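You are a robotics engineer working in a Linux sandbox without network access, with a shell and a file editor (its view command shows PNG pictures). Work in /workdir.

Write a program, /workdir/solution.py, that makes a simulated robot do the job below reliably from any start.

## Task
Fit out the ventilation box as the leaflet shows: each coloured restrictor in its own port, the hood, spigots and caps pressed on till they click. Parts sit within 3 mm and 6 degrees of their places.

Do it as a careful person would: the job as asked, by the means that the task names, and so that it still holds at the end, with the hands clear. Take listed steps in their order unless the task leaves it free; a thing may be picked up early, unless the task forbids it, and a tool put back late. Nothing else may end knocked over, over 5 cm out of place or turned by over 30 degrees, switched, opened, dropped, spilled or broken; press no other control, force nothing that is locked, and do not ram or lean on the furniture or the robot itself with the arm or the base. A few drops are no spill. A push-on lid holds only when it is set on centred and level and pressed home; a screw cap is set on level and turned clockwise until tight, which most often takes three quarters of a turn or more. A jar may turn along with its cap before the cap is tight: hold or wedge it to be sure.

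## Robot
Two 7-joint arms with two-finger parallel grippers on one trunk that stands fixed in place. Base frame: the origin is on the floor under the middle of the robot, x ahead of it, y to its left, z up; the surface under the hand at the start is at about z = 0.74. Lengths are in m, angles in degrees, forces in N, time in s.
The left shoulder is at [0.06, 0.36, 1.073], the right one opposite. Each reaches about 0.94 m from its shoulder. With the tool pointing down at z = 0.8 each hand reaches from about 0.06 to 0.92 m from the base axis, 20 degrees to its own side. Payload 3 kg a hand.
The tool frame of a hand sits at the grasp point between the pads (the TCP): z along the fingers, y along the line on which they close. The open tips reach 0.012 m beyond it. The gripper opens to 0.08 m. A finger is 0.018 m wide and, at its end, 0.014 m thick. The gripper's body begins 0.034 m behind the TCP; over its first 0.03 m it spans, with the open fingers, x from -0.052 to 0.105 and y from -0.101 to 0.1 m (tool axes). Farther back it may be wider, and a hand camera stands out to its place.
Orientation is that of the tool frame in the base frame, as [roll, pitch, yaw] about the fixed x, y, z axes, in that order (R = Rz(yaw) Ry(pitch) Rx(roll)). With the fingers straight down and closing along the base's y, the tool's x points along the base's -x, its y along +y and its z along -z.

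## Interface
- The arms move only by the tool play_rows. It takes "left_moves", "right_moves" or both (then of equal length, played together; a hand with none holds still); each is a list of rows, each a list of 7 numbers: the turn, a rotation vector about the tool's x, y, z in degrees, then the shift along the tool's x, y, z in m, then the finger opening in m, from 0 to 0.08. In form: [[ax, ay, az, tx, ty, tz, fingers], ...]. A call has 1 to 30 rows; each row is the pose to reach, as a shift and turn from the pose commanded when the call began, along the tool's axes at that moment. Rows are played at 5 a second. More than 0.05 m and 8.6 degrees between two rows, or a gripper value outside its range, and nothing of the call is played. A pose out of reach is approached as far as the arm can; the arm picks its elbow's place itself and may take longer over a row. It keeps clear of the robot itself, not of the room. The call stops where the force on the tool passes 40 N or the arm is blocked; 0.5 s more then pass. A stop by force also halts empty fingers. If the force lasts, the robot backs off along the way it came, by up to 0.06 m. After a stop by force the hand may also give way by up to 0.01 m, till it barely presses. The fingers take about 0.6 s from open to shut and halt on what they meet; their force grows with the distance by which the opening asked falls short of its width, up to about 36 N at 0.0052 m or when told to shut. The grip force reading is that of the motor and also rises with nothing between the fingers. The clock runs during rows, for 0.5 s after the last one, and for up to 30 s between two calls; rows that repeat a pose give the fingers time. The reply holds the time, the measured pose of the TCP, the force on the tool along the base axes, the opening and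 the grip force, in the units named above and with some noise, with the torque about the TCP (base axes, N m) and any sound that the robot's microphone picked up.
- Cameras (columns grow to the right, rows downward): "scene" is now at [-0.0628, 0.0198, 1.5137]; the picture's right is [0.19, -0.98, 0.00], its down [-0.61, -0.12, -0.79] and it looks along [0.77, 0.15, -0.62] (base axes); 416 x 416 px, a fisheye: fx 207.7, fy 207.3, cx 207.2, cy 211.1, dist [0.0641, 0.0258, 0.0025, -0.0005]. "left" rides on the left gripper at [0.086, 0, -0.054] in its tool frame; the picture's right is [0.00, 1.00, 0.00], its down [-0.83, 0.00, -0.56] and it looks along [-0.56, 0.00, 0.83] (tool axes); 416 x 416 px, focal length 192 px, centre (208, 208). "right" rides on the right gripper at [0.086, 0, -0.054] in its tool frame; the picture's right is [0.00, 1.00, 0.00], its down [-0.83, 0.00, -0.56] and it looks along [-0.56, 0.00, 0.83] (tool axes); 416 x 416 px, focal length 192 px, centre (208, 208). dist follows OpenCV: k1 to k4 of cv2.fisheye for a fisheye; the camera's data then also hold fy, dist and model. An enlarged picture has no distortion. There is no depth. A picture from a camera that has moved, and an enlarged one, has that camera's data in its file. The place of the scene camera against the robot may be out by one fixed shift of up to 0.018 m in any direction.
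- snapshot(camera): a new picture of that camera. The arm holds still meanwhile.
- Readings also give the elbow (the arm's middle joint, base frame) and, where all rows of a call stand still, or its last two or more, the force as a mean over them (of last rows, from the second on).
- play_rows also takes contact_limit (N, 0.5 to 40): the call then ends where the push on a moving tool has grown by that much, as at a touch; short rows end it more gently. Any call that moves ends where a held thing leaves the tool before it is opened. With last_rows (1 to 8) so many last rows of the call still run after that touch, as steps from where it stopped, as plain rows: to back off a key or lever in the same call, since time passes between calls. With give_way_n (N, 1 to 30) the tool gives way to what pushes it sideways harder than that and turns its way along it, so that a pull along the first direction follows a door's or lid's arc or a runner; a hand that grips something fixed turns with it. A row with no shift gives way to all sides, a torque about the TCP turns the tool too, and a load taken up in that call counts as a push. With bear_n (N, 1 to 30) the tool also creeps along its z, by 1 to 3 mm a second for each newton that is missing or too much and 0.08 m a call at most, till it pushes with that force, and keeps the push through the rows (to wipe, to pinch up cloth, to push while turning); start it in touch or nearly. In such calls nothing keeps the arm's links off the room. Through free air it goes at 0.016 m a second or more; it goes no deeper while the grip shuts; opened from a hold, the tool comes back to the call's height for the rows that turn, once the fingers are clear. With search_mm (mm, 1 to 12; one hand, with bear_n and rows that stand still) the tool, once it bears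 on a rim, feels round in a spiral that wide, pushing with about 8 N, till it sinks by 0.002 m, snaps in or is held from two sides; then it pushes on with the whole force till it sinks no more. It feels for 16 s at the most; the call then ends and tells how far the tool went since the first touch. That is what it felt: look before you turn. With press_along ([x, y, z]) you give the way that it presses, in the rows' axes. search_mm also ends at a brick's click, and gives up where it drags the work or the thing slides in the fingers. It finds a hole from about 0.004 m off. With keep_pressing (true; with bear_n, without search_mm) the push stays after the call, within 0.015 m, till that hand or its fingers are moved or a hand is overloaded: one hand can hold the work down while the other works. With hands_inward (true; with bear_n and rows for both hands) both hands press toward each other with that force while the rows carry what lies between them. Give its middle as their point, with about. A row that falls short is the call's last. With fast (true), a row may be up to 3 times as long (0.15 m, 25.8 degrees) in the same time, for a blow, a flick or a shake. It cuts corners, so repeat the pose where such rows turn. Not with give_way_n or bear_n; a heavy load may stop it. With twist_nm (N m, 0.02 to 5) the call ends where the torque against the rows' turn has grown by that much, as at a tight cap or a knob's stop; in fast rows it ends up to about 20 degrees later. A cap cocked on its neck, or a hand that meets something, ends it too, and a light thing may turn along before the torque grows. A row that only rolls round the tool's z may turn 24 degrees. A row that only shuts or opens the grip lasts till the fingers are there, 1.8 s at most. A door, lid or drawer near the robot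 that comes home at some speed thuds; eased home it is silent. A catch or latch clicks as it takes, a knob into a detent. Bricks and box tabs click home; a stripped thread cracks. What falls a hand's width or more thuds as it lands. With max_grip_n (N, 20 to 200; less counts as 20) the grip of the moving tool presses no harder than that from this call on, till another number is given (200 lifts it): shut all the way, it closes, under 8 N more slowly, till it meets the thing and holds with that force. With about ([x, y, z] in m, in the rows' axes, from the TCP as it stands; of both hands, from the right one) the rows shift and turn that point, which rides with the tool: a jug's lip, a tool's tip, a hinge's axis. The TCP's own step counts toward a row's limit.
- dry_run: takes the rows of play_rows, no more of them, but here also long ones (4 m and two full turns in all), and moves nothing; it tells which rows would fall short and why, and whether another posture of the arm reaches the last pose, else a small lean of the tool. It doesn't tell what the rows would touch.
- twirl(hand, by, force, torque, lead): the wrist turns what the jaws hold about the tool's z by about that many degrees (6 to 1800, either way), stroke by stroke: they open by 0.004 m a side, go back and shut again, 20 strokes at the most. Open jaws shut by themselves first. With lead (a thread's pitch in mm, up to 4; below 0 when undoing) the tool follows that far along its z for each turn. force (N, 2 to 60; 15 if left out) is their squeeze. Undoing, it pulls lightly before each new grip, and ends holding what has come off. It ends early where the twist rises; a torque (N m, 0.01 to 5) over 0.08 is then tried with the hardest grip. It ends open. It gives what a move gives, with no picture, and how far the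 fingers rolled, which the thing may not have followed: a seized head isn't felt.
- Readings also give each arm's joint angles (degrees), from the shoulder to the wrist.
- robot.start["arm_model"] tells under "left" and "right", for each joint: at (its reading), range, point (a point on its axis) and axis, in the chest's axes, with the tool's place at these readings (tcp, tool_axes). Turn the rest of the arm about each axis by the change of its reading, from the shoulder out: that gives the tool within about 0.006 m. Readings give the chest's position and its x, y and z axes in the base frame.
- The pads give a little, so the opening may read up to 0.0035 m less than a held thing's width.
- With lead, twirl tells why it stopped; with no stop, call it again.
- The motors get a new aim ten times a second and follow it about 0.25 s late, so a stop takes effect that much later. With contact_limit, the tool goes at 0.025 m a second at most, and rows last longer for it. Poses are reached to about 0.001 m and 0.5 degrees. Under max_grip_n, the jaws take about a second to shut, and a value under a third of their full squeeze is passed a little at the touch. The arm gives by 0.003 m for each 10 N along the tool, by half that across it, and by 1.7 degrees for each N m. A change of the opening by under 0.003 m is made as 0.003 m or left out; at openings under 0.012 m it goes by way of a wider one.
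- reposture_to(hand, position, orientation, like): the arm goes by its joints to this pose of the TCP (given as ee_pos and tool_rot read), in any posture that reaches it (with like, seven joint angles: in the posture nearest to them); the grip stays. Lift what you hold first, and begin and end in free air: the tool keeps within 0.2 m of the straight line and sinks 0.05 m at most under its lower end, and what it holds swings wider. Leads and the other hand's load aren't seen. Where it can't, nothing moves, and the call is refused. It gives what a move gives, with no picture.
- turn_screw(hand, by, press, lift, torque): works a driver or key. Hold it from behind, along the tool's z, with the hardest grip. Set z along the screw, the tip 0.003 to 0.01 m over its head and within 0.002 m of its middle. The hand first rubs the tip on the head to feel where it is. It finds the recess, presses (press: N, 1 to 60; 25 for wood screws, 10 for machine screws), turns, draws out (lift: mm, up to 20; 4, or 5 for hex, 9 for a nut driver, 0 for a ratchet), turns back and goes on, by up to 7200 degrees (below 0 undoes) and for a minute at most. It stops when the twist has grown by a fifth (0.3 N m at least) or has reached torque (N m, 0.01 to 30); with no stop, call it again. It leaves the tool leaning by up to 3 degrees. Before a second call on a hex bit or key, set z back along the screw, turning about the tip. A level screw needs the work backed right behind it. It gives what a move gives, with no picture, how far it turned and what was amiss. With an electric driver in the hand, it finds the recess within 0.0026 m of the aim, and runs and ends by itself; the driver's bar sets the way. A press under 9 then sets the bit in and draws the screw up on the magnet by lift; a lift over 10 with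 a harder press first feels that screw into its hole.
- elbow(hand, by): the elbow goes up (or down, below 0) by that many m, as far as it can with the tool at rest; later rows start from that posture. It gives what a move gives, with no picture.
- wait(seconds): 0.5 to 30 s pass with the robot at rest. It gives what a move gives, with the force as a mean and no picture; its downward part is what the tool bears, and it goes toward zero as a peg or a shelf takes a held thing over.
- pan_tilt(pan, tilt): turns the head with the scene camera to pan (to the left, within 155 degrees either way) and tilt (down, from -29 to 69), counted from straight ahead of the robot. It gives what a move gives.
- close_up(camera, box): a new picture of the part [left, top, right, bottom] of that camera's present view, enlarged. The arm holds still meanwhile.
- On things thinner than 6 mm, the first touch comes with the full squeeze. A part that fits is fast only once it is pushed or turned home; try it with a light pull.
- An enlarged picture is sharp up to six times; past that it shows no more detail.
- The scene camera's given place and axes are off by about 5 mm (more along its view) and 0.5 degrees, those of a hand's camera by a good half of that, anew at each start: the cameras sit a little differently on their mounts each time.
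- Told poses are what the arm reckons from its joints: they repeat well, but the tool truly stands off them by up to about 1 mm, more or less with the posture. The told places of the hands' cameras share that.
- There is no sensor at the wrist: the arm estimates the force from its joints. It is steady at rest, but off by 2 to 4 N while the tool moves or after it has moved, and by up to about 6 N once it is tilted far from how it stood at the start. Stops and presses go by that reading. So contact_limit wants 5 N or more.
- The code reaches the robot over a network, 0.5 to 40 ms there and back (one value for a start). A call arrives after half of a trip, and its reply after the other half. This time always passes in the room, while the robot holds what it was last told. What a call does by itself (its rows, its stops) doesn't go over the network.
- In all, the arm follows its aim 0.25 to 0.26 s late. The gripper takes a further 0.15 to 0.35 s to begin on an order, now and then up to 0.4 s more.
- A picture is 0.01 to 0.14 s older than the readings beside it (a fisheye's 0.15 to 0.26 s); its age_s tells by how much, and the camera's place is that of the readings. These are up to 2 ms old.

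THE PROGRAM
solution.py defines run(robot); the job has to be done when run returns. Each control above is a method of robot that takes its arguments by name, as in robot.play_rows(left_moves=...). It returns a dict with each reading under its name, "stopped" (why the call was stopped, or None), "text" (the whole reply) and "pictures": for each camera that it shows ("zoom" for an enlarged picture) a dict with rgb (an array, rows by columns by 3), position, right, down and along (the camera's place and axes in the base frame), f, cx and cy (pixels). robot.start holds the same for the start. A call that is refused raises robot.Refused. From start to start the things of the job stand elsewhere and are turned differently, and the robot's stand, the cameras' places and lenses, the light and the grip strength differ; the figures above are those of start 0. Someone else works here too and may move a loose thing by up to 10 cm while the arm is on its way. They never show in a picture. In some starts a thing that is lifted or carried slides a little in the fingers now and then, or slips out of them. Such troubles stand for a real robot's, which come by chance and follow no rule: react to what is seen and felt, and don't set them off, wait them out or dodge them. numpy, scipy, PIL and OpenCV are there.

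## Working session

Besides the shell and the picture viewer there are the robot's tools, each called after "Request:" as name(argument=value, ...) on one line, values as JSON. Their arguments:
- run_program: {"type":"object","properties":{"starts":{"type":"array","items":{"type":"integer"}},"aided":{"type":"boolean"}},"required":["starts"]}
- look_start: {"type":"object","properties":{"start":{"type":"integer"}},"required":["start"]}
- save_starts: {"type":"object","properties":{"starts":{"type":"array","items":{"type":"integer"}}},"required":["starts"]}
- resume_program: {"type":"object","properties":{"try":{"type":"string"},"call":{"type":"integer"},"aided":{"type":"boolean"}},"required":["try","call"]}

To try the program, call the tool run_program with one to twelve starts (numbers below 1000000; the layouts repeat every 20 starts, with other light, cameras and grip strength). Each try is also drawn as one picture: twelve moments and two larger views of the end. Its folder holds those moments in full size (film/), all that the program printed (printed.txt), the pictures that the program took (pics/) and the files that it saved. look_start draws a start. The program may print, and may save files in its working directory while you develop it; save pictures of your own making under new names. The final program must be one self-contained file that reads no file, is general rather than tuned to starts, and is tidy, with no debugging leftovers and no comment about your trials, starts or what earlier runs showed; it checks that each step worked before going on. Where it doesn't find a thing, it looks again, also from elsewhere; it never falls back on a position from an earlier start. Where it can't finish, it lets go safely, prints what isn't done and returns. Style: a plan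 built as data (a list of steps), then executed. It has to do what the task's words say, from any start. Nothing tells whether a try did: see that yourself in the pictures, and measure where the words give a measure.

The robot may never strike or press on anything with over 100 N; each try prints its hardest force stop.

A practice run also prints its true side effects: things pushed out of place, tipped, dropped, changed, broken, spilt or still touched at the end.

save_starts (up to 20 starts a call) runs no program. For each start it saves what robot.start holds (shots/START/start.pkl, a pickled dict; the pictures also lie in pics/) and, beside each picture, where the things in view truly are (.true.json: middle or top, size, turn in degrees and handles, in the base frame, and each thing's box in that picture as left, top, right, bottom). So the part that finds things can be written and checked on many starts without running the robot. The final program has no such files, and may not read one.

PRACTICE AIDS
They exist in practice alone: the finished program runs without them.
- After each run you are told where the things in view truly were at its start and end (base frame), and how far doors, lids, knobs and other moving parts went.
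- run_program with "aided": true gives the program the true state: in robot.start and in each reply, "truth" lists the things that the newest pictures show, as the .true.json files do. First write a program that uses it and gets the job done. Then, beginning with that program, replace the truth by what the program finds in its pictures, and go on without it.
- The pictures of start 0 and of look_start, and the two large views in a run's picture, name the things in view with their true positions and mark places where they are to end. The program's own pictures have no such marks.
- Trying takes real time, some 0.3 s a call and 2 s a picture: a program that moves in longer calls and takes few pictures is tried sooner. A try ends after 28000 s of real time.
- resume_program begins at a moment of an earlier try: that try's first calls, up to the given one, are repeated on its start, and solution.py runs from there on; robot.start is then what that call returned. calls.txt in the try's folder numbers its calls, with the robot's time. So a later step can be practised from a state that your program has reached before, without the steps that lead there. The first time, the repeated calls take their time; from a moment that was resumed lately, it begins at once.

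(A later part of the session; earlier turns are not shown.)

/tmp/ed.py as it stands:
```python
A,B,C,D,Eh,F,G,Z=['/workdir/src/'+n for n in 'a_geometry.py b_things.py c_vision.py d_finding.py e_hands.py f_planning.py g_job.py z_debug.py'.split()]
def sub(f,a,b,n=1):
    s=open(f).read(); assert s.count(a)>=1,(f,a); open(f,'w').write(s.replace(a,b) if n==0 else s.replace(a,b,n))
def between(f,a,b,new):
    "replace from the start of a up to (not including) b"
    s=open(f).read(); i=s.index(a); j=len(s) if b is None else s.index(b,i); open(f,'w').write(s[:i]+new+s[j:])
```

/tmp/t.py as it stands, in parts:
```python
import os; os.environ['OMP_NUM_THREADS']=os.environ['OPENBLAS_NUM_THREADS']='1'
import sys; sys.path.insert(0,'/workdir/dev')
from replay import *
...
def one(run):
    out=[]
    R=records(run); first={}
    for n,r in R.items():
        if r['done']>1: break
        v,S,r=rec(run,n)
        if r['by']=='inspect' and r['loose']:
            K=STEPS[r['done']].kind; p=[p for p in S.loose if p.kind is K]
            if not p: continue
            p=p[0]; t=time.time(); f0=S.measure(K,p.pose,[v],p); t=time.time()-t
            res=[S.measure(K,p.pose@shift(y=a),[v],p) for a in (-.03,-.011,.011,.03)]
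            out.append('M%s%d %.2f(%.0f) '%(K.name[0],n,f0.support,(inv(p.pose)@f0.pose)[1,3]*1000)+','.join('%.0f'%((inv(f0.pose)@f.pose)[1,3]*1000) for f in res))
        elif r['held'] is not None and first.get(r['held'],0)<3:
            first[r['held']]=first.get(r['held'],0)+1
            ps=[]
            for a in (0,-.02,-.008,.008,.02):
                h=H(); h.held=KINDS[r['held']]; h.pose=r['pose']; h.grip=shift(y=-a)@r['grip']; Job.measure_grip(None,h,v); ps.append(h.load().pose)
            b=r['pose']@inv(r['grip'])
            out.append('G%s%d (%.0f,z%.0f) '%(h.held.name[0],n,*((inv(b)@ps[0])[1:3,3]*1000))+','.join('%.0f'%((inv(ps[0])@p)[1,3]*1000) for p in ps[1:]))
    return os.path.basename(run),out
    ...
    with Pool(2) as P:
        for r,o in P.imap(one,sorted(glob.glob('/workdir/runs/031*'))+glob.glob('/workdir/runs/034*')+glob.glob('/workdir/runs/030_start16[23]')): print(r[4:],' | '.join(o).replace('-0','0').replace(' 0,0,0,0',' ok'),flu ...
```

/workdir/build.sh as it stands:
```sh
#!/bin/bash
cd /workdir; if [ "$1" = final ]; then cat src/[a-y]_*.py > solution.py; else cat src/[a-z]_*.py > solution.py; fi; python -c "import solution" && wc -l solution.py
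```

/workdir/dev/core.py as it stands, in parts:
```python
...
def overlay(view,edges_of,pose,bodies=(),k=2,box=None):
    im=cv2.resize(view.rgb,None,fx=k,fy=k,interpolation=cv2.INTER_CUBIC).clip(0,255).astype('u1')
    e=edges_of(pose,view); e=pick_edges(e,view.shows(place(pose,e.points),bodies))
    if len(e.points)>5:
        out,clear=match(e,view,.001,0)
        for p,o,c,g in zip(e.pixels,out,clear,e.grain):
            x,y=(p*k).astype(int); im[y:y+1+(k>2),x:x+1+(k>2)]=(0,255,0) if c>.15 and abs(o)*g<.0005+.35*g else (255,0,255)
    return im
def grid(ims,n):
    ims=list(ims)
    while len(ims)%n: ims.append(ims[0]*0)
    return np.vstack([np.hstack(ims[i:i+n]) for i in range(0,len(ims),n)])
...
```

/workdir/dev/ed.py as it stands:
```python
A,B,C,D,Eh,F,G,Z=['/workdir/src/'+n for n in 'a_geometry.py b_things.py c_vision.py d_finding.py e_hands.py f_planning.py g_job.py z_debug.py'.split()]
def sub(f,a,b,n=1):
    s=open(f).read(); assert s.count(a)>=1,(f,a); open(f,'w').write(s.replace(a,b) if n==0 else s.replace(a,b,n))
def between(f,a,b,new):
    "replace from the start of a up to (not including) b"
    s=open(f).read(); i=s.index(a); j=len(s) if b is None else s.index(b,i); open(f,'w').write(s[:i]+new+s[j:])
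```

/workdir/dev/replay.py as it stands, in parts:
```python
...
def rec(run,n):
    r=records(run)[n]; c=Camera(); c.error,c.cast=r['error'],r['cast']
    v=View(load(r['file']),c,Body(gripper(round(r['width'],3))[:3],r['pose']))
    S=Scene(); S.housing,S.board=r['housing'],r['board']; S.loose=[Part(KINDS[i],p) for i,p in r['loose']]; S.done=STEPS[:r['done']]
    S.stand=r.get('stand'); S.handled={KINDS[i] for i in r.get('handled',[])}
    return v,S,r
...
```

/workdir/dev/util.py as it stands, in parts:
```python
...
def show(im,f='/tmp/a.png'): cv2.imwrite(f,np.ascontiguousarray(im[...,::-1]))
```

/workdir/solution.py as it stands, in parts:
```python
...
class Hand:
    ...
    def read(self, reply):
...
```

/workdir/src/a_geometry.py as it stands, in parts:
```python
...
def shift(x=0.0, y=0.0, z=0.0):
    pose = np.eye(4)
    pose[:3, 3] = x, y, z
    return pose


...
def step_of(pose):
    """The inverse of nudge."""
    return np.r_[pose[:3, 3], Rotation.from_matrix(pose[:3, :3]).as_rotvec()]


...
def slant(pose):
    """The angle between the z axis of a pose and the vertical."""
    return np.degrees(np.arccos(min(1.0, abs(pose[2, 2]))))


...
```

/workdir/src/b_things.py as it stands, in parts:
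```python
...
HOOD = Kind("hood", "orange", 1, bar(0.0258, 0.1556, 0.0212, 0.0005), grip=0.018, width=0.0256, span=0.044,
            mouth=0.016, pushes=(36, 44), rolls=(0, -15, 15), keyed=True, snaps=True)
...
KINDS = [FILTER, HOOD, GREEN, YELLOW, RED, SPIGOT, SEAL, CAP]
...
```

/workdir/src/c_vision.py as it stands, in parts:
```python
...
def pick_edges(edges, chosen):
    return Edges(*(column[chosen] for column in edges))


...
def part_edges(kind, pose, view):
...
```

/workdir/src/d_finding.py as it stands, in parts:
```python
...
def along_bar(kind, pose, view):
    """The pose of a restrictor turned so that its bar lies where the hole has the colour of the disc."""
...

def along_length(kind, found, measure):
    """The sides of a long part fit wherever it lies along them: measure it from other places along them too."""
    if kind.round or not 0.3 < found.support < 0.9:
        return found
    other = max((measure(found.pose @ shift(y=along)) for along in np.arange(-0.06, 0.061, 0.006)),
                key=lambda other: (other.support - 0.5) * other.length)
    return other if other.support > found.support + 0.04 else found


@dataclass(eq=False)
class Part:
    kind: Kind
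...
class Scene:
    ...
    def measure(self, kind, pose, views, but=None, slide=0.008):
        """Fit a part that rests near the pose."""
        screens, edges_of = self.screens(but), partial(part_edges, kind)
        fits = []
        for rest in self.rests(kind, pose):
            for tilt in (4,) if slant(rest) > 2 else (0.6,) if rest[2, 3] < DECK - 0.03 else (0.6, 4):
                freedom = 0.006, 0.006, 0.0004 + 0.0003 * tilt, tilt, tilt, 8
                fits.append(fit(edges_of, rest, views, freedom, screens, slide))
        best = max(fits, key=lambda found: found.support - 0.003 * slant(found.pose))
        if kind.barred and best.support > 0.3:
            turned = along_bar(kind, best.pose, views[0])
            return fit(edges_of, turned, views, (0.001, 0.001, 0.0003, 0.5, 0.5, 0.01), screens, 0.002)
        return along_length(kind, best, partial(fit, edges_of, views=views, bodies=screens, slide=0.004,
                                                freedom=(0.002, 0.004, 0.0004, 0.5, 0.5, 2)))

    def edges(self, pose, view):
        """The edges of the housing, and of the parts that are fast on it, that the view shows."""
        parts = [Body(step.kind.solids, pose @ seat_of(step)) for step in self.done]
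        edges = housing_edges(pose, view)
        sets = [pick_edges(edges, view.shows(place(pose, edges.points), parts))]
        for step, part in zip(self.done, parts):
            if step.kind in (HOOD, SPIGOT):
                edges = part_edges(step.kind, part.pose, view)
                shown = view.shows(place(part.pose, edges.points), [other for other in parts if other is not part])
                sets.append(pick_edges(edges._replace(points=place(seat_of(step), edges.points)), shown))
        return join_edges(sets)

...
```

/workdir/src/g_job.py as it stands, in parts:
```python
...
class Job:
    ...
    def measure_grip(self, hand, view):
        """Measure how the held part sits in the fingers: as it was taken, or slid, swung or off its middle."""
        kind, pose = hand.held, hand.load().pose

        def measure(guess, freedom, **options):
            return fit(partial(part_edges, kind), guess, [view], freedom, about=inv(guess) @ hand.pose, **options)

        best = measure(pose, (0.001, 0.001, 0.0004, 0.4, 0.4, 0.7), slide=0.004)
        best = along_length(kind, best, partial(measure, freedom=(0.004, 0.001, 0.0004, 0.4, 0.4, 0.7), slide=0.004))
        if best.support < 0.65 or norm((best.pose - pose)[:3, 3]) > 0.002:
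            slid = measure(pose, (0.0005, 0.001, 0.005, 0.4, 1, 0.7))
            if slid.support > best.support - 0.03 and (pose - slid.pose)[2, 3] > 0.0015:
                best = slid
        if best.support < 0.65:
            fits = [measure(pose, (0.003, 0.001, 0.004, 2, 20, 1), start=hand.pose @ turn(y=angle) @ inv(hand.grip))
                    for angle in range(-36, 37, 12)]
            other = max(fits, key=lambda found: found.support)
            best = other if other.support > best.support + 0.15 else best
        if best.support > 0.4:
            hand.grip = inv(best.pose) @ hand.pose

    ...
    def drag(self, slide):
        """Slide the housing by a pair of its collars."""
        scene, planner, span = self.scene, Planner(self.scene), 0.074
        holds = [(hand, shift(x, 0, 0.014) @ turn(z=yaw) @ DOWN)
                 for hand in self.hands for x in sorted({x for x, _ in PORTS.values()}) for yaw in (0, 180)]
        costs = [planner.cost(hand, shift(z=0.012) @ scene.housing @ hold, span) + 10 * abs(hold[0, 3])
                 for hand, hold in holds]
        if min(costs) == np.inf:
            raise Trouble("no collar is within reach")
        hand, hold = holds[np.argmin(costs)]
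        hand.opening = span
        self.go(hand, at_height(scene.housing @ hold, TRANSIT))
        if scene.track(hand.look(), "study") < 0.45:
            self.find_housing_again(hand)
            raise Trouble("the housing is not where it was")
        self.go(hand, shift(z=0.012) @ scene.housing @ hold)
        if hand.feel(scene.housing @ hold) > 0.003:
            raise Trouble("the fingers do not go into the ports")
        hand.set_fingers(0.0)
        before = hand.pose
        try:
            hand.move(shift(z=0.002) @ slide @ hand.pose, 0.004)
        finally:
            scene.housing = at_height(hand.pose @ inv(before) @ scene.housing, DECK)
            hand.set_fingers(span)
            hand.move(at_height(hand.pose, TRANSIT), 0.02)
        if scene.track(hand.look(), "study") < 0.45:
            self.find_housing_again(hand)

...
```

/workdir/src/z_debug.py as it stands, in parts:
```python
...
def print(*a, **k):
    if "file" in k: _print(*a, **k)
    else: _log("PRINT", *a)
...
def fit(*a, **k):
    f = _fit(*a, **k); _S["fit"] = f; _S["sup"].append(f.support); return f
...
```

```bash
cd /workdir && cat > /tmp/e.py <<'E'
import sys; sys.path.insert(0,'/workdir/dev')
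from ed import *
between(D,'def along_length(','@dataclass(eq=False)\nclass Part:','''def by_ends(kind, pose, views, bodies=()):
    """The pose of a long part, whose sides fit anywhere along them, moved to where most of its ends is seen."""
    def ends(pose, view):
        edges = part_edges(kind, pose, view)
        return pick_edges(edges, abs(edges.points[:, 1]) > kind.size[1] / 2 - 0.002)

    fits = [fit(ends, pose @ shift(y=along), views, (0.0001, 0.003, 0.0001, 0.01, 0.01, 0.01), bodies, 0.003)
            for along in np.linspace(-0.06, 0.06, 25)]
    return max(fits, key=lambda found: found.support * found.length - 0.2 * norm((found.pose - pose)[:3, 3])).pose


''')
between(D,'''        if kind.barred and best.support > 0.3:''','''    def edges(self''','''        if kind.barred and best.support > 0.3:
            turned = along_bar(kind, best.pose, views[0])
            best = fit(edges_of, turned, views, (0.001, 0.001, 0.0003, 0.5, 0.5, 0.01), screens, 0.002)
        elif not kind.round and 0.3 < best.support < 0.95:
            moved = by_ends(kind, best.pose, views, screens)
            other = fit(edges_of, moved, views, (0.001, 0.002, 0.0004, 0.5, 0.5, 1), screens, 0.002)
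            best = other if other.support > best.support + 0.03 else best
        return best

''')
sub(G,'''        best = along_length(kind, best, partial(measure, freedom=(0.004, 0.001, 0.0004, 0.4, 0.4, 0.7), slide=0.004))
''','''        if not kind.round and best.support < 0.8:
            other = measure(by_ends(kind, best.pose, [view]), snug, slide=0.002)
            best = other if other.support > best.support + 0.08 else best
''')
sub(G,'''        best = measure(pose, (0.001, 0.001, 0.0004, 0.4, 0.4, 0.7), slide=0.004)
''','''        snug = 0.001, 0.001, 0.0004, 0.4, 0.4, 0.7
        best = measure(pose, snug, slide=0.004)
''')
E
python /tmp/e.py; time python /tmp/t.py
```

```text
start180 Mf25 0.93(0) 0,-1,0,0 | Gf33 (0,z0) 0,0,0,20 | Gf35 (0,z0) 0,0,0,20 | Gf36 (0,z0) 0,0,0,20 | Mh46 0.98(0) ok | Gh54 (0,z0) 0,-6,0,0 | Gh56 (0,z0) 0,-6,0,0 | Gh57 (0,z0) 0,-6,8,20
start181 Mf25 0.91(0) 0,-1,0,0 | Gf33 (0,z0) ok | Gf35 (0,z0) 0,0,0,18 | Gf36 (0,z0) ok | Mh49 0.98(-1) ok | Gh59 (1,z0) ok | Gh61 (0,z0) 0,0,0,20 | Gh62 (0,z0) 0,0,8,20
start185 Mf25 0.89(0) ok | Gf33 (0,z0) ok | Gf35 (0,z0) ok | Gf36 (0,z0) ok | Mh47 0.99(2) ok | Gh55 (56,z-1) -76,0,0,0 | Gh57 (55,z0) -75,0,-5,-5 | Gh58 (49,z0) ok | Mh120 0.95(54) -77,0,0,0 | Mh123 0.98(53) -58,0,0,0 | Mh125 1.00(53) -58,0,0,0 | Mh127 0.98(53) -59,0,0,0 | Mh129 0.99(53) -59,0,0,0 | Mh141 0.98(0) ok
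start186 Mf25 0.87(1) 0,0,0,29 | Gf33 (1,z0) ok | Gf35 (0,z0) ok | Gf36 (0,z0) ok | Mh55 1.00(1) ok | Gh63 (1,z0) 0,-6,0,0 | Gh65 (0,z0) 0,-6,0,0 | Gh66 (0,z0) 0,-6,8,20
start187 Mf25 0.99(0) ok | Gf33 (0,z0) ok | Gf35 (0,z0) ok | Gf36 (0,z0) ok | Mh47 0.96(0) ok | Gh55 (0,z0) ok | Gh57 (0,z0) ok | Gh58 (0,z0) 0,0,0,20
start188 Mf25 0.88(0) 0,-2,0,30 | Gf33 (-1,z0) ok | Gf35 (0,z0) ok | Gf36 (0,z0) 0,0,0,20 | Mh45 0.99(-1) ok | Gh53 (0,z0) 0,0,0,20 | Gh55 (0,z0) 0,0,0,20 | Gh56 (0,z0) 0,0,8,20
start191 Mf26 0.90(-1) ok | Gf34 (1,z0) 0,0,0,18 | Gf36 (0,z0) ok | Gf37 (0,z0) ok | Mh50 0.95(0) ok | Gh58 (0,z0) ok | Gh60 (0,z0) ok | Gh61 (0,z0) 0,0,8,20
start193 Mf49 0.97(1) ok | Gf57 (0,z0) 0,0,0,21 | Gf59 (0,z0) 0,0,0,21 | Gf60 (0,z0) 0,0,0,20 | Mh70 1.00(-4) 0,-5,-1,35 | Mh73 0.99(-5) 0,0,-1,-1 | Gh82 (1,z0) -6,-7,0,-6 | Gh84 (0,z0) 0,-6,0,0 | Gh85 (0,z0) 0,-6,8,20
start194 Mf25 0.16(-1) -28,-1,13,32 | Mf28 0.10(2) -27,-11,9,31 | Mf32 0.92(0) ok | Gf40 (1,z0) ok | Gf42 (0,z0) ok | Gf43 (0,z0) ok | Mh52 0.99(2) ok | Mh61 0.89(0) -1,0,-1,0 | Mh70 0.98(0) ok | Gh78 (0,z0) -20,0,0,0 | Gh80 (1,z0) 0,0,1,0 | Gh81 (0,z0) -20,-6,1,0
start195 Mf35 0.94(2) -1,-1,-1,-1 | Gf45 (1,z0) ok | Gf47 (0,z0) ok | Gf48 (0,z0) 0,0,0,20 | Mh61 0.96(1) ok | Mh72 0.98(1) ok | Mh83 0.95(1) ok | Gh91 (1,z0) ok | Gh93 (0,z0) 0,-7,0,0 | Gh94 (0,z0) 0,0,1,0
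start198 Mf27 0.97(2) 0,1,0,0 | Gf35 (0,z0) -20,0,0,0 | Gf37 (0,z0) ok | Gf38 (0,z0) 0,0,0,20 | Mh50 0.95(0) ok | Gh58 (0,z0) ok | Gh60 (0,z0) ok | Gh61 (0,z0) 0,0,8,20
start199 Mf25 0.93(0) ok | Gf33 (0,z0) ok | Gf35 (0,z0) ok | Gf36 (0,z0) ok | Mh49 0.91(-1) 0,0,0,29 | Gh57 (1,z0) 0,-7,0,0 | Gh59 (0,z0) 0,-5,0,0 | Gh60 (0,z0) 0,-5,8,20
start163 Mf2 0.00(0) -30,-11,11,30 | Mf5 0.00(0) -30,-11,11,30 | Mf20 0.00(0) -30,-11,11,30 | Mf23 0.00(0) -30,-11,11,30 | Mf39 0.83(1) -31,-12,0,27 | Mf65 0.82(9) 0,0,0,21 | Gf75 (1,z0) ok | Gf77 (0,z0) 2,0,0,0 | Gf78 (0,z0) -5,0,-3,-5 | Mh91 0.99(10) ok | Gh100 (11,z-1) 0,0,-1,0 | Gh102 (11,z-1) ok | Gh103 (11,z-1) 0,0,-2,9 | Mh158 0.92(9) ok
start162 Mf26 0.93(-2) ok | Gf34 (1,z0) ok | Gf36 (0,z0) ok | Gf37 (0,z0) ok | Mh47 0.99(0) ok | Gh55 (-2,z0) 4,4,4,4 | Gh57 (0,z0) 5,5,5,5 | Gh58 (0,z0) 5,5,5,20
start163 Mf35 0.86(2) 0,0,0,28 | Gf46 (0,z0) -9,-8,-7,-20 | Gf48 (1,z0) -9,-8,-8,-8 | Gf49 (0,z0) 0,-6,-6,-6 | Mh58 1.00(1) ok | Mh71 0.99(-1) ok | Gh79 (0,z0) ok | Gh81 (0,z0) ok | Gh82 (0,z0) -20,0,0,0
real	1m53.156s
user	3m31.250s
sys	0m0.565s
```

```bash
cd /workdir && cp src/g_job.py /tmp/g_bak.py && cat > /tmp/e.py <<'E'
import sys; sys.path.insert(0,'/workdir/dev')
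from ed import *
sub(G,'if not kind.round and best.support < 0.8:','if not kind.round and best.support < 0.9:')
sub(G,'other.support > best.support + 0.08 else','other.support > best.support + 0.03 else')
E
python /tmp/e.py; sed -i "s#sorted(glob.glob('/workdir/runs/031\*'))+glob.glob('/workdir/runs/034\*')+glob.glob('/workdir/runs/030_start16\[23\]')#sorted(glob.glob('/workdir/runs/03[014]*'))#; s/if r\['by'\]=='inspect' and/if 0 and/; s/(0,-.02,-.008,.008,.02)/(0,-.006,.006)/; s/' 0,0,0,0',' ok'/' 0,0',' ok'/; s/<3:/<4:/" /tmp/t.py; time python /tmp/t.py | sed 's/ (0,z0) ok//g; s/ (1,z0) ok//g'; for r in 030_start162 030_start163; do cut -c1-150 runs/$r/log.txt | sed -n '/STEP.*filter/,/STEP.*green/p' | grep "feel\|grip\|sits\|STEP"; done
```

```text
start162 Gf34 | Gf36 | Gf37 | Gh55 (-2,z0) 4,4 | Gh57 (0,z0) 5,5 | Gh58 (0,z0) 5,5 | Gh65 (0,z0) 4,4
start163 Gf46 (0,z0) -6,-5 | Gf48 (1,z0) -6,-7 | Gf49 (-6,z0) -1,0 | Gh79 | Gh81 | Gh82
start164 Gf45 | Gf47 | Gf48 | Gh65 (1,z0) -3,0 | Gh67 (0,z0) -3,0 | Gh68 (0,z0) -3,0
start169 Gf36 | Gf38 | Gf39 | Gh60 (0,z0) -4,0 | Gh62 (0,z0) -4,0 | Gh63 (0,z0) -4,0
start170 Gf33 | Gf35 | Gf36 | Gh55 (0,z0) -4,0 | Gh57 (0,z0) -4,0 | Gh58 (0,z0) -4,0
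start171 Gf34 (1,z-9) 0,1 | Gf36 | Gf37 | Gh54 (2,z0) ok | Gh56 | Gh57
start172 Gf33 | Gf35 | Gf36 | Gh57 (0,z0) -5,0 | Gh59 (0,z0) -5,0 | Gh60 (0,z0) -5,0
start176 Gf34 | Gf36 | Gf37 | Gh58 (0,z0) -5,0 | Gh60 (0,z0) -5,0 | Gh61 (0,z0) -5,0
start177 Gf34 | Gf36 | Gf37 | Gh58 (1,z0) -4,0 | Gh60 (0,z0) -4,0 | Gh61 (0,z0) -4,0
start178 Gf35 | Gf37 | Gf38 | Gh59 | Gh61 | Gh62 (0,z0) -4,0
start180 Gf33 | Gf35 | Gf36 | Gh54 | Gh56 (0,z0) -6,0 | Gh57 (0,z0) -6,0
start181 Gf33 | Gf35 | Gf36 | Gh59 (1,z0) -4,0 | Gh61 (0,z0) -4,0 | Gh62 (0,z0) -4,0
start185 Gf33 | Gf35 | Gf36 | Gh55 (56,z-1) ok | Gh57 (55,z0) 0,-5 | Gh58 (49,z0) ok | Gh64 (55,z0) ok
start186 Gf33 | Gf35 | Gf36 (0,z0) -1,0 | Gf43 | Gh63 (1,z0) -5,0 | Gh65 (0,z0) -5,0 | Gh66 (0,z0) -5,0
start187 Gf33 | Gf35 | Gf36 | Gh55 | Gh57 | Gh58
start188 Gf33 (-1,z0) ok | Gf35 | Gf36 | Gh53 (0,z0) -4,0 | Gh55 (0,z0) -3,0 | Gh56 (0,z0) -3,0
start191 Gf34 | Gf36 | Gf37 | Gh58 | Gh60 | Gh61
start193 Gf57 | Gf59 | Gf60 (0,z0) -1,0 | Gh82 (1,z0) -6,-6 | Gh84 (0,z0) -6,0 | Gh85 (0,z0) -6,0
start194 Gf40 | Gf42 | Gf43 | Gh78 | Gh80 (1,z0) -6,1 | Gh81 (0,z0) -4,1
start195 Gf45 | Gf47 | Gf48 | Gh91 (1,z0) 0,1 | Gh93 (0,z0) 0,1 | Gh94 (0,z0) -1,1
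start198 Gf35 | Gf37 | Gf38 | Gh58 (0,z0) -4,0 | Gh60 (0,z0) -4,0 | Gh61 (0,z0) -4,6
start199 Gf33 | Gf35 | Gf36 | Gh57 (1,z0) -5,0 | Gh59 | Gh60
start163 Gf75 | Gf77 (0,z0) 0,5 | Gf78 (0,z0) -3,-3 | Gh100 (11,z-1) ok | Gh102 (11,z-1) ok | Gh103 (11,z-1) ok | Gh110 (11,z0) ok
  36.6 STEP #23 filter slot
  75.7   #29 feel from [-0.   0.2] to [ 0.4  0.3 -0.1] F [-1.8  1.2  0. ]
  81.2   #34 grip 0.88 [ 0.5  0.6 -0.   0.6  0.2 -0.1] w 0.0114 vs truth 
  82.2   #36 grip 0.89 [ 0.  -0.3  0.   0.1  0.1  0.1] w 0.0114 vs truth 
  82.2   #37 grip 0.88 [-0.3 -0.1 -0.  -0.   0.1  0. ] w 0.0114 vs truth 
  86.8   #40 feel from [-0.3  0.1] to [0.  0.5 0.1] F [-1.   0.4  0.3]
  89.4   #43 sits 0.95/0.24 [-0.4  0.4  0.  -0.4 -0.2 -0. ] True vs truth  
  89.4 STEP #43 hood slot
  98.4   #50 feel from [ 0.1 -0.7] to [ 0.  -0.1  0.6] F [-1.2  0.1 -0.2]
 104.5   #55 grip 0.93 [-1.8 -0.1  0.   0.   0.  -0.1] w 0.0255 vs truth 
 105.7   #57 grip 0.93 [-0.   0.1  0.1  0.   0.1  0. ] w 0.0255 vs truth 
 105.7   #58 grip 0.93 [-0.   0.   0.2  0.  -0.  -0. ] w 0.0255 vs truth 
 109.1   #61 feel from [-0.1  0.4] to [ 0.4 -1.  17.7] F [-1.3 -0.2  0. ]
 112.1   #65 grip 0.95 [ 0.  -0.1  0.1  0.  -0.5 -0.1] w 0.0255 vs truth 
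 113.3   #67 grip 0.94 [ 0.6  0.6  0.1 -0.  -0.2  0. ] w 0.0255 vs truth 
 113.3   #68 grip 0.94 [ 0.1  0.1  0.2  0.  -0.2 -0. ] w 0.0255 vs truth 
 117.8   #72 feel from [ 0.3 -0.3] to [ 0.5 -0.4 16.2] F [-1.2 -0.2 -0.1]
 122.0   #76 feel from [0.2 0.2] to [ 0.1  0.2 15.6] F [-1.   0.5 -0.3]
 127.0   #80 feel from [ 0.3 -0.2] to [ 1.1 -0.1  4.4] F [ 1.2  1.3 -0.4]
 134.3 STEP #86 green restrictor lounge
  83.0 STEP #32 filter slot
  94.0   #41 feel from [0.4 0.1] to [-0.8 -0.1 -0.7] F [ 0.9  0.5 -0.2]
 101.4   #46 grip 0.91 [ 0.4 -1.   0.1  0.1  0.1 -0. ] w 0.0113 vs truth 
 102.5   #48 grip 0.87 [ 0.6 -0.1  0.1  0.   0.1  0. ] w 0.0113 vs truth 
 102.5   #49 grip 0.87 [-0.3 -0.1  0.   0.1  0.   0.1] w 0.0113 vs truth 
 106.3   #51 feel from [-0.2 -0.3] to [-0.3  0.1  0.5] F [0.2 0.1 0.5]
 108.7   #54 sits 1.00/0.20 [-0.2  0.6  0.1  0.6  0.   0. ] True vs truth  
 108.7 STEP #54 hood slot
 119.3   #61 feel from [0.2 0.1] to [ 0.2  0.3 -0.1] F [ 0.4 -0.7 -0.2]
 122.5 STEP #63 hood slot
 142.7   #74 feel from [-0.2 -0.6] to [-0.2  0.2 -0.2] F [-0.3  0.8  0.1]
 149.5   #79 grip 0.96 [ 0.4 -0.6  0.1  0.1 -0.   0.2] w 0.0254 vs truth 
 150.7   #81 grip 0.87 [-0.1 -0.6 -0.   0.1  0.1  0.2] w 0.0254 vs truth 
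 150.7   #82 grip 0.90 [-0.3  0.1 -0.2 -0.  -0.  -0.1] w 0.0254 vs truth 
 155.2   #85 feel from [-0.2  0.2] to [ 0.1 -0.3  4.5] F [ 0.4 -0.2 -0.3]
 162.2 STEP #91 green restrictor lounge
real	0m58.713s
user	1m50.657s
sys	0m0.421s
```

```bash
cd /workdir && cp /tmp/g_bak.py src/g_job.py && cat > /tmp/t2.py <<'E'
import sys; sys.path.insert(0,'/workdir/dev')
from replay import *
ims=[]
for run,n,offs in (('030_start162',58,(0,.005)),('031_start180',57,(0,-.006))):
    v,S,r=rec(run,n); K=KINDS[r['held']]
    for a in offs:
        g=shift(y=-a)@r['grip']; f=fit(partial(part_edges,K),r['pose']@inv(g),[v],(.001,.001,.0004,.4,.4,.7),slide=.004,about=g)
        print(run,a,round(f.support,2),step_of(inv(r['pose']@inv(r['grip']))@f.pose)[:3]*1000, r['grip'][:3,3]*1000, slant(r['grip'])); ims.append(overlay(v,partial(part_edges,K),f.pose,k=1))
show(grid(ims,2))
E
python /tmp/t2.py
```

```text
030_start162 0 0.93 [ 0.03 -0.03 -0.15] [ 0.03  1.72 18.73] 0.01359016876284981
030_start162 0.005 1.0 [ 0.03  4.58 -0.14] [ 0.03  1.72 18.73] 0.01359016876284981
031_start180 0 1.0 [-0.    0.01 -0.06] [-0.18  0.15 17.85] 0.22019293530186226
031_start180 -0.006 0.92 [ 0.   -5.56 -0.1 ] [-0.18  0.15 17.85] 0.22019293530186226
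```

View /tmp/a.png

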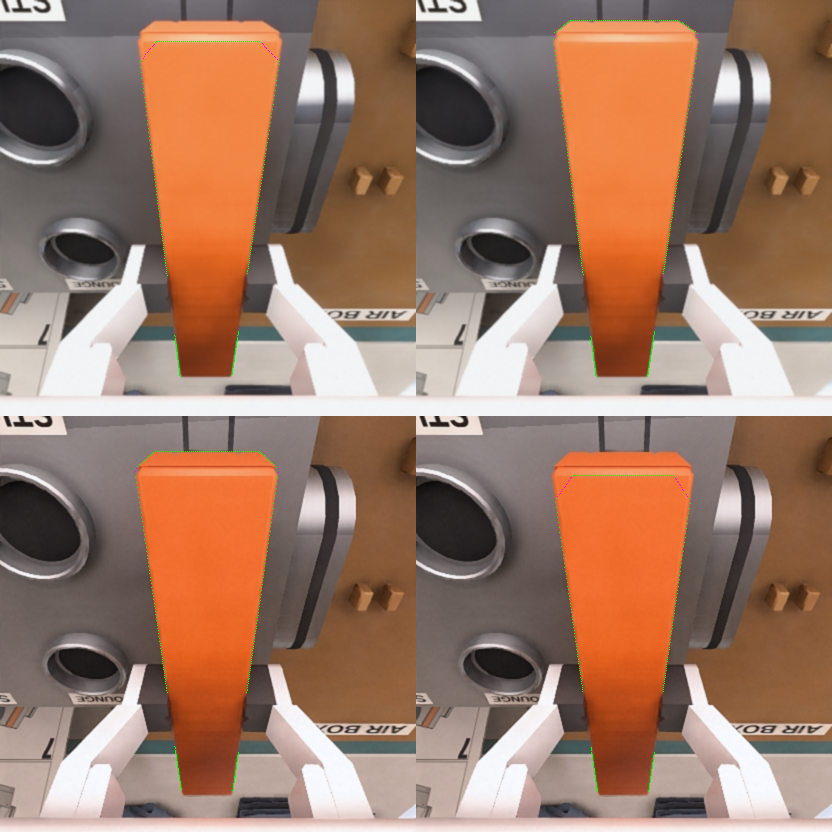

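```bash
cd /workdir && cat > /tmp/e.py <<'E'
import sys; sys.path.insert(0,'/workdir/dev')
from ed import *
sub(G,'if not kind.round and best.support < 0.8:','if kind is HOOD and best.support < 0.97:')
sub(G,'other.support > best.support + 0.08 else','other.support > best.support + 0.04 else')
E
python /tmp/e.py; sed -i "s/elif r\['held'\] is not None and/elif r['held']==1 and/; s/(0,-.006,.006)/(0,-.004,.004,-.012,.012)/; s/' 0,0',' ok'/' 0,0,0,0',' ok'/" /tmp/t.py; time python /tmp/t.py | sed 's/ (0,z0) ok//g; s/ (1,z0) ok//g'
```

```text
start162 Gh55 (3,z0) -5,0,0,0 | Gh57 (5,z0) ok | Gh58 (5,z0) ok | Gh65 (4,z0) ok
start163 Gh79 (0,z0) -1,1,0,0 | Gh81 (0,z0) 0,1,0,0 | Gh82 (0,z0) 0,1,0,0
start164 Gh65 (1,z0) -3,0,0,0 | Gh67 | Gh68
start169 Gh60 (0,z0) -4,0,0,0 | Gh62 (0,z0) -4,0,0,0 | Gh63 (0,z0) -4,0,0,0
start170 Gh55 | Gh57 | Gh58
start171 Gh54 (2,z0) ok | Gh56 | Gh57 (0,z0) -1,0,0,0
start172 Gh57 | Gh59 | Gh60
start176 Gh58 | Gh60 | Gh61
start177 Gh58 | Gh60 (0,z0) -1,0,0,0 | Gh61
start178 Gh59 | Gh61 | Gh62
start180 Gh54 | Gh56 | Gh57
start181 Gh59 | Gh61 | Gh62
start185 Gh55 (56,z-1) ok | Gh57 (55,z0) -5,-5,-5,-5 | Gh58 (49,z0) 0,6,0,0 | Gh64 (55,z0) ok
start186 Gh63 | Gh65 | Gh66
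start187 Gh55 | Gh57 | Gh58
start188 Gh53 | Gh55 | Gh56
start191 Gh58 (0,z0) -1,0,0,0 | Gh60 (0,z0) -1,0,0,0 | Gh61 (0,z0) -1,0,0,0
start193 Gh82 (1,z0) -6,-6,-6,-6 | Gh84 | Gh85
start194 Gh78 (0,z0) 0,1,0,0 | Gh80 (1,z0) -4,1,0,0 | Gh81 (0,z0) -2,0,0,0
start195 Gh91 (1,z0) 0,1,0,0 | Gh93 (0,z0) -3,1,0,0 | Gh94 (0,z0) -3,1,0,0
start198 Gh58 (0,z0) -1,0,0,0 | Gh60 (0,z0) -1,0,0,0 | Gh61 (0,z0) -1,0,0,0
start199 Gh57 | Gh59 | Gh60
start163 Gh100 (11,z-1) ok | Gh102 (11,z-1) ok | Gh103 (11,z-1) ok | Gh110 (11,z0) ok
real	0m58.315s
user	1m51.157s
sys	0m0.426s
```

```bash
cd /workdir && for f in runs/02*/log.txt runs/03*/log.txt; do awk -v r=$(basename $(dirname $f)) '/closed/{t=$1} /thud/{th=$1} /slipped/{printf "%s t=%s dt=%.1f thud=%s ", r, $1, $1-t, (th==$1); for(i=3;i<=NF-5;i++) printf "%s ", $i; print ""}' $f; done | cut -c1-110; ls runs | grep -c "^02\|^03"; grep -l "filter" runs/0[23]*/log.txt | wc -l
```

```text
020_start35 t=472.6 dt=472.6 thud=1 seal for bed 2: the seal 
021_start120 t=79.1 dt=79.1 thud=0 filter at slot: the filter 
022_start127 t=197.1 dt=4.9 thud=0 green restrictor at lounge: the green restrictor 
024_start142 t=507.5 dt=4.9 thud=1 seal at study: the seal 
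024_start147 t=410.1 dt=1.1 thud=0 spigot at lounge: the spigot 
024_start147 t=426.9 dt=2.5 thud=0 spigot at lounge: the spigot 
024_start147 t=501.1 dt=3.0 thud=1 spigot at bed 2: the spigot 
024_start147 t=565.8 dt=3.4 thud=0 spigot at study: the spigot 
024_start156 t=303.4 dt=4.5 thud=1 red restrictor at study: the red restrictor 
027_start156 t=203.6 dt=5.8 thud=0 yellow restrictor at bed 2: the yellow restrictor 
027_start156 t=601.3 dt=4.4 thud=1 cap at spare 2: the cap 
027_start158 t=102.5 dt=1.5 thud=0 hood at slot: the hood 
027_start159 t=211.3 dt=4.1 thud=1 yellow restrictor at bed 2: the yellow restrictor 
027_start159 t=260.6 dt=5.9 thud=0 red restrictor at study: the red restrictor 
030_start163 t=122.5 dt=1.4 thud=0 hood at slot: the hood 
030_start170 t=164.3 dt=1.2 thud=0 yellow restrictor at bed 1: the yellow restrictor 
030_start172 t=328.8 dt=1.4 thud=0 spigot at bed 2: the spigot 
030_start178 t=328.4 dt=1.3 thud=0 spigot at lounge: the spigot 
030_start178 t=546.6 dt=4.9 thud=0 seal at study: the seal 
031_start185 t=195.4 dt=2.9 thud=1 hood at slot: the hood 
031_start185 t=650.2 dt=2.9 thud=1 cap at spare 1: the cap 
031_start195 t=119.7 dt=1.0 thud=0 hood at slot: the hood 
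031_start195 t=136.5 dt=2.7 thud=0 hood at slot: the hood 
031_start198 t=165.7 dt=5.7 thud=1 yellow restrictor at bed 1: the yellow restrictor 
031_start198 t=606.8 dt=4.9 thud=1 seal at study: the seal 
62
55
```

```bash
cd /workdir && cut -c1-150 runs/021_start120/log.txt | sed -n 1,32p; tail -2 runs/021_start120/log.txt; grep -i "filter" runs/021_start120/printed.txt | head -3
```

```text
  21.3 cal right 3 [-0.1  0.2  6.4  0.1 -0.   0. ] [711.7 119.6]
  35.9 cal left 3 [ 2.3  0.2 -5.  -0.3 -0.1 -0.1] [711.9 119.5]
  35.9   #22 discover ['fil', 'hoo', 'gre', 'yel', 'yel', 'red', 'spi', 'spi', 'spi', 'spi', 'sea', 'sea', 'sea', 'sea', 'cap', 'cap'] missing []
  35.9 nearer -15.0 -> -15.0 [ 0.  0.  0. -0. -0.  0.]
  35.9 STEP #22 filter slot
  35.9  #22 take left cost 0.4 lean 0 [711. 370. 749.] 
  70.5   #25 measure 0.91/0.30 [-1.2 -0.7  0.1] slant 0 vs truth [0.4 0.1 0.1]
  75.2   #28 feel from [-0.4  0.2] to [ 0.4  0.4 -0.6] F [ 1.1 -0.3  0.5]
  77.8   w 0.0115 twist 43 q [-15  36  16 104 -14  43   7]
  79.1    #31 heard None stopped row 4 (left hand): the held thing left the tool; 
  79.1 PRINT filter at slot: the filter slipped out of the fingers
  79.1 STEP #31 filter slot
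  80.4   #33 discover ['fil'] missing []
  80.4  #33 take left cost 0.4 lean 0 [710. 369. 749.] 
  84.3   #35 measure 0.85/0.30 [-0.2  0.   0.1] slant 0 vs truth [ 0.2 -0.4  0.1]
  89.0   #38 feel from [0.3 0.1] to [ 0.3 -0.3 -0.7] F [ 0.8 -0.2  0.1]
  91.9   w 0.0115 twist 43 q [-15  35  16 104 -13  43   6]
  94.8   #43 grip 0.99 [-0.3 -0.9 -0.1 -0.5  0.2  0.1] w 0.0113 vs truth [ 0.3 -0.7  0.4]
  94.8   #43 track 0.77/1.27 [ 0.3 -0.3 -0.1  0.   0.   0. ] z -0.1
  95.9   #45 grip 0.96 [ 0.3  0.3 -0.  -0.1  0.2  0. ] w 0.0113 vs truth [ 0.6 -0.6  0.1]
  95.9   #45 track 0.76/0.97 [ 0.1 -0.5  0.   0.   0.  -0. ] z -0.1
  95.9   #46 grip 0.96 [-0.   0.  -0.  -0.   0.1 -0. ] w 0.0113 vs truth [ 0.6 -0.6  0.1]
 102.7   #52 feel from [-0.2  0.4] to [-0.2 -0.   0.1] F [ 1.8 -0.8 -0.2]
 105.4   #55 sits 0.91/0.24 [ 0.   0.7  0.1 -0.3 -0.  -0.5] True vs truth [0.9 0.  0.1] yaw 0
 105.4 STEP #55 hood slot
 105.4  #55 take left cost 0.6 lean 0 [734. 501. 749.] 
 109.8   #59 measure 0.99/0.35 [-0.9 -0.2  0. ] slant 0 vs truth [-0.5  0.   0.7]
 114.5   #62 feel from [0.4 0.3] to [ 0.  -0.  -0.9] F [1.9 0.5 1. ]
 117.3   w 0.0254 twist 2 q [-25  47  16  92 -17  43 -33]
 121.2   #67 grip 0.98 [ 0.  -0.3  0.  -0.   0.2  0.6] w 0.0252 vs truth [0.1 0.  0.1]
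 121.2   #67 track 0.71/1.25 [-0.2  0.4 -0.   0.   0.  -0. ] z -0.1
 122.4   #69 grip 1.00 [ 0.1 -0.1  0.1 -0.   0.1  0. ] w 0.0252 vs truth [-0.3 -0.7  0.5]
 610.2 PRINT The ventilation box is fitted out.
 610.2 END cpu 86 done 16
```

```bash
cd /workdir && sed -i 's/hand.move(shift(z=0.002) @ slide @ hand.pose, 0.004)/hand.move(slide @ hand.pose, 0.004)/' src/g_job.py && ./build.sh final && awk 'length>116{print FILENAME":"FNR": "length": "$0}' src/[a-y]_*.py; python - <<'E'
import ast,re,collections
src=open('/workdir/solution.py').read(); t=ast.parse(src)
names=set()
for n in ast.walk(t):
    if isinstance(n,(ast.FunctionDef,ast.ClassDef)): names.add(n.name)
    if isinstance(n,ast.Name) and isinstance(n.ctx,ast.Store): names.add(n.id)
    if isinstance(n,ast.Attribute) and isinstance(n.ctx,ast.Store): names.add(n.attr)
    if isinstance(n,ast.alias): names.add(n.asname or n.name)
    if isinstance(n,ast.arg): names.add(n.arg)
loads=collections.Counter([n.id for n in ast.walk(t) if isinstance(n,ast.Name) and isinstance(n.ctx,ast.Load)]+[n.attr for n in ast.walk(t) if isinstance(n,ast.Attribute) and isinstance(n.ctx,ast.Load)])
print([n for n in names if not loads[n]])
for f in ast.walk(t):
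    if isinstance(f,ast.FunctionDef):
        st={n.id for n in ast.walk(f) if isinstance(n,ast.Name) and isinstance(n.ctx,ast.Store)}|{a.arg for a in f.args.args}
        ld={n.id for n in ast.walk(f) if isinstance(n,ast.Name) and isinstance(n.ctx,ast.Load)}
        if st-ld-{'_'}: print(f.name,st-ld-{'_'})
E
```

```text
1584 solution.py
src/d_finding.py:183: 117:                 if part.kind is not FILTER and self.clearance(place(part.pose, part.kind.skin[::10]), slide) < 0.006]
src/d_finding.py:255: 119:         poses = hints(kind, view, blind, place(self.board, lattice((-0.30, 0.29), (-0.53, 0.53), 0, 0.003)), attitudes)
src/f_planning.py:63: 118:             cost += self.cost(hand, pose, part.kind.span, part) + abs(hand.twist(pose) - hand.twist(hand.pose)) / 2000
src/f_planning.py:93: 118:         """The TCP's pose that stands the held part on a free spot, if it can be upright and where all hands reach."""
src/f_planning.py:116: 118:         return [pose for last, pose in zip(corners, corners[1:]) if not np.allclose(last, pose, atol=0.002)] or [goal]
src/g_job.py:314: 117:         """Push the part that lies at its place down with the fingertips. Returns how high over its seat it stays."""
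src/g_job.py:385: 118:             return (1000 * max(0, self.overreach(slide @ scene.housing) + 0.003) + 50 * length + 17 * (length > 0.043)
src/g_job.py:388: 120:         return min((shift(*spot) for spot in lattice((-0.16, 0.02), (-0.06, 0.061), 0, 0.004).reshape(-1, 3)), key=cost)
['__post_init__', '_', 'run', '__init__']
let_go {'self'}
measure_grip {'self'}
enters {'self'}
```

```bash
cd /workdir && ./build.sh final && cp solution.py dev/final_v1.py && tail -22 solution.py
```

```text
1584 solution.py
                self.straighten_bar(hand, step)
        except Trouble:
            if hand.held is None:
                self.scene.loose.append(Part(step.kind, self.scene.housing @ seat_of(step)))
            raise
        self.scene.done.append(step)

    def withdraw(self):
        for hand in sorted(self.hands, key=lambda hand: hand is not self.busy):
            self.park(hand)


def run(robot):
    job = Job(robot)
    plan = [("find the things", job.survey),
            ("bring the housing within reach", job.bring_nearer),
            *((f"{step.kind.name} at {step.place}", partial(job.carry_out, step)) for step in STEPS)]
    while plan and job.attempt(*plan[0]):
        del plan[0]
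    if job.scene.board is not None:
        job.attempt("take the hands away", job.withdraw)
    print("Not done: " + ", ".join(name for name, _ in plan) if plan else "The ventilation box is fitted out.")
```

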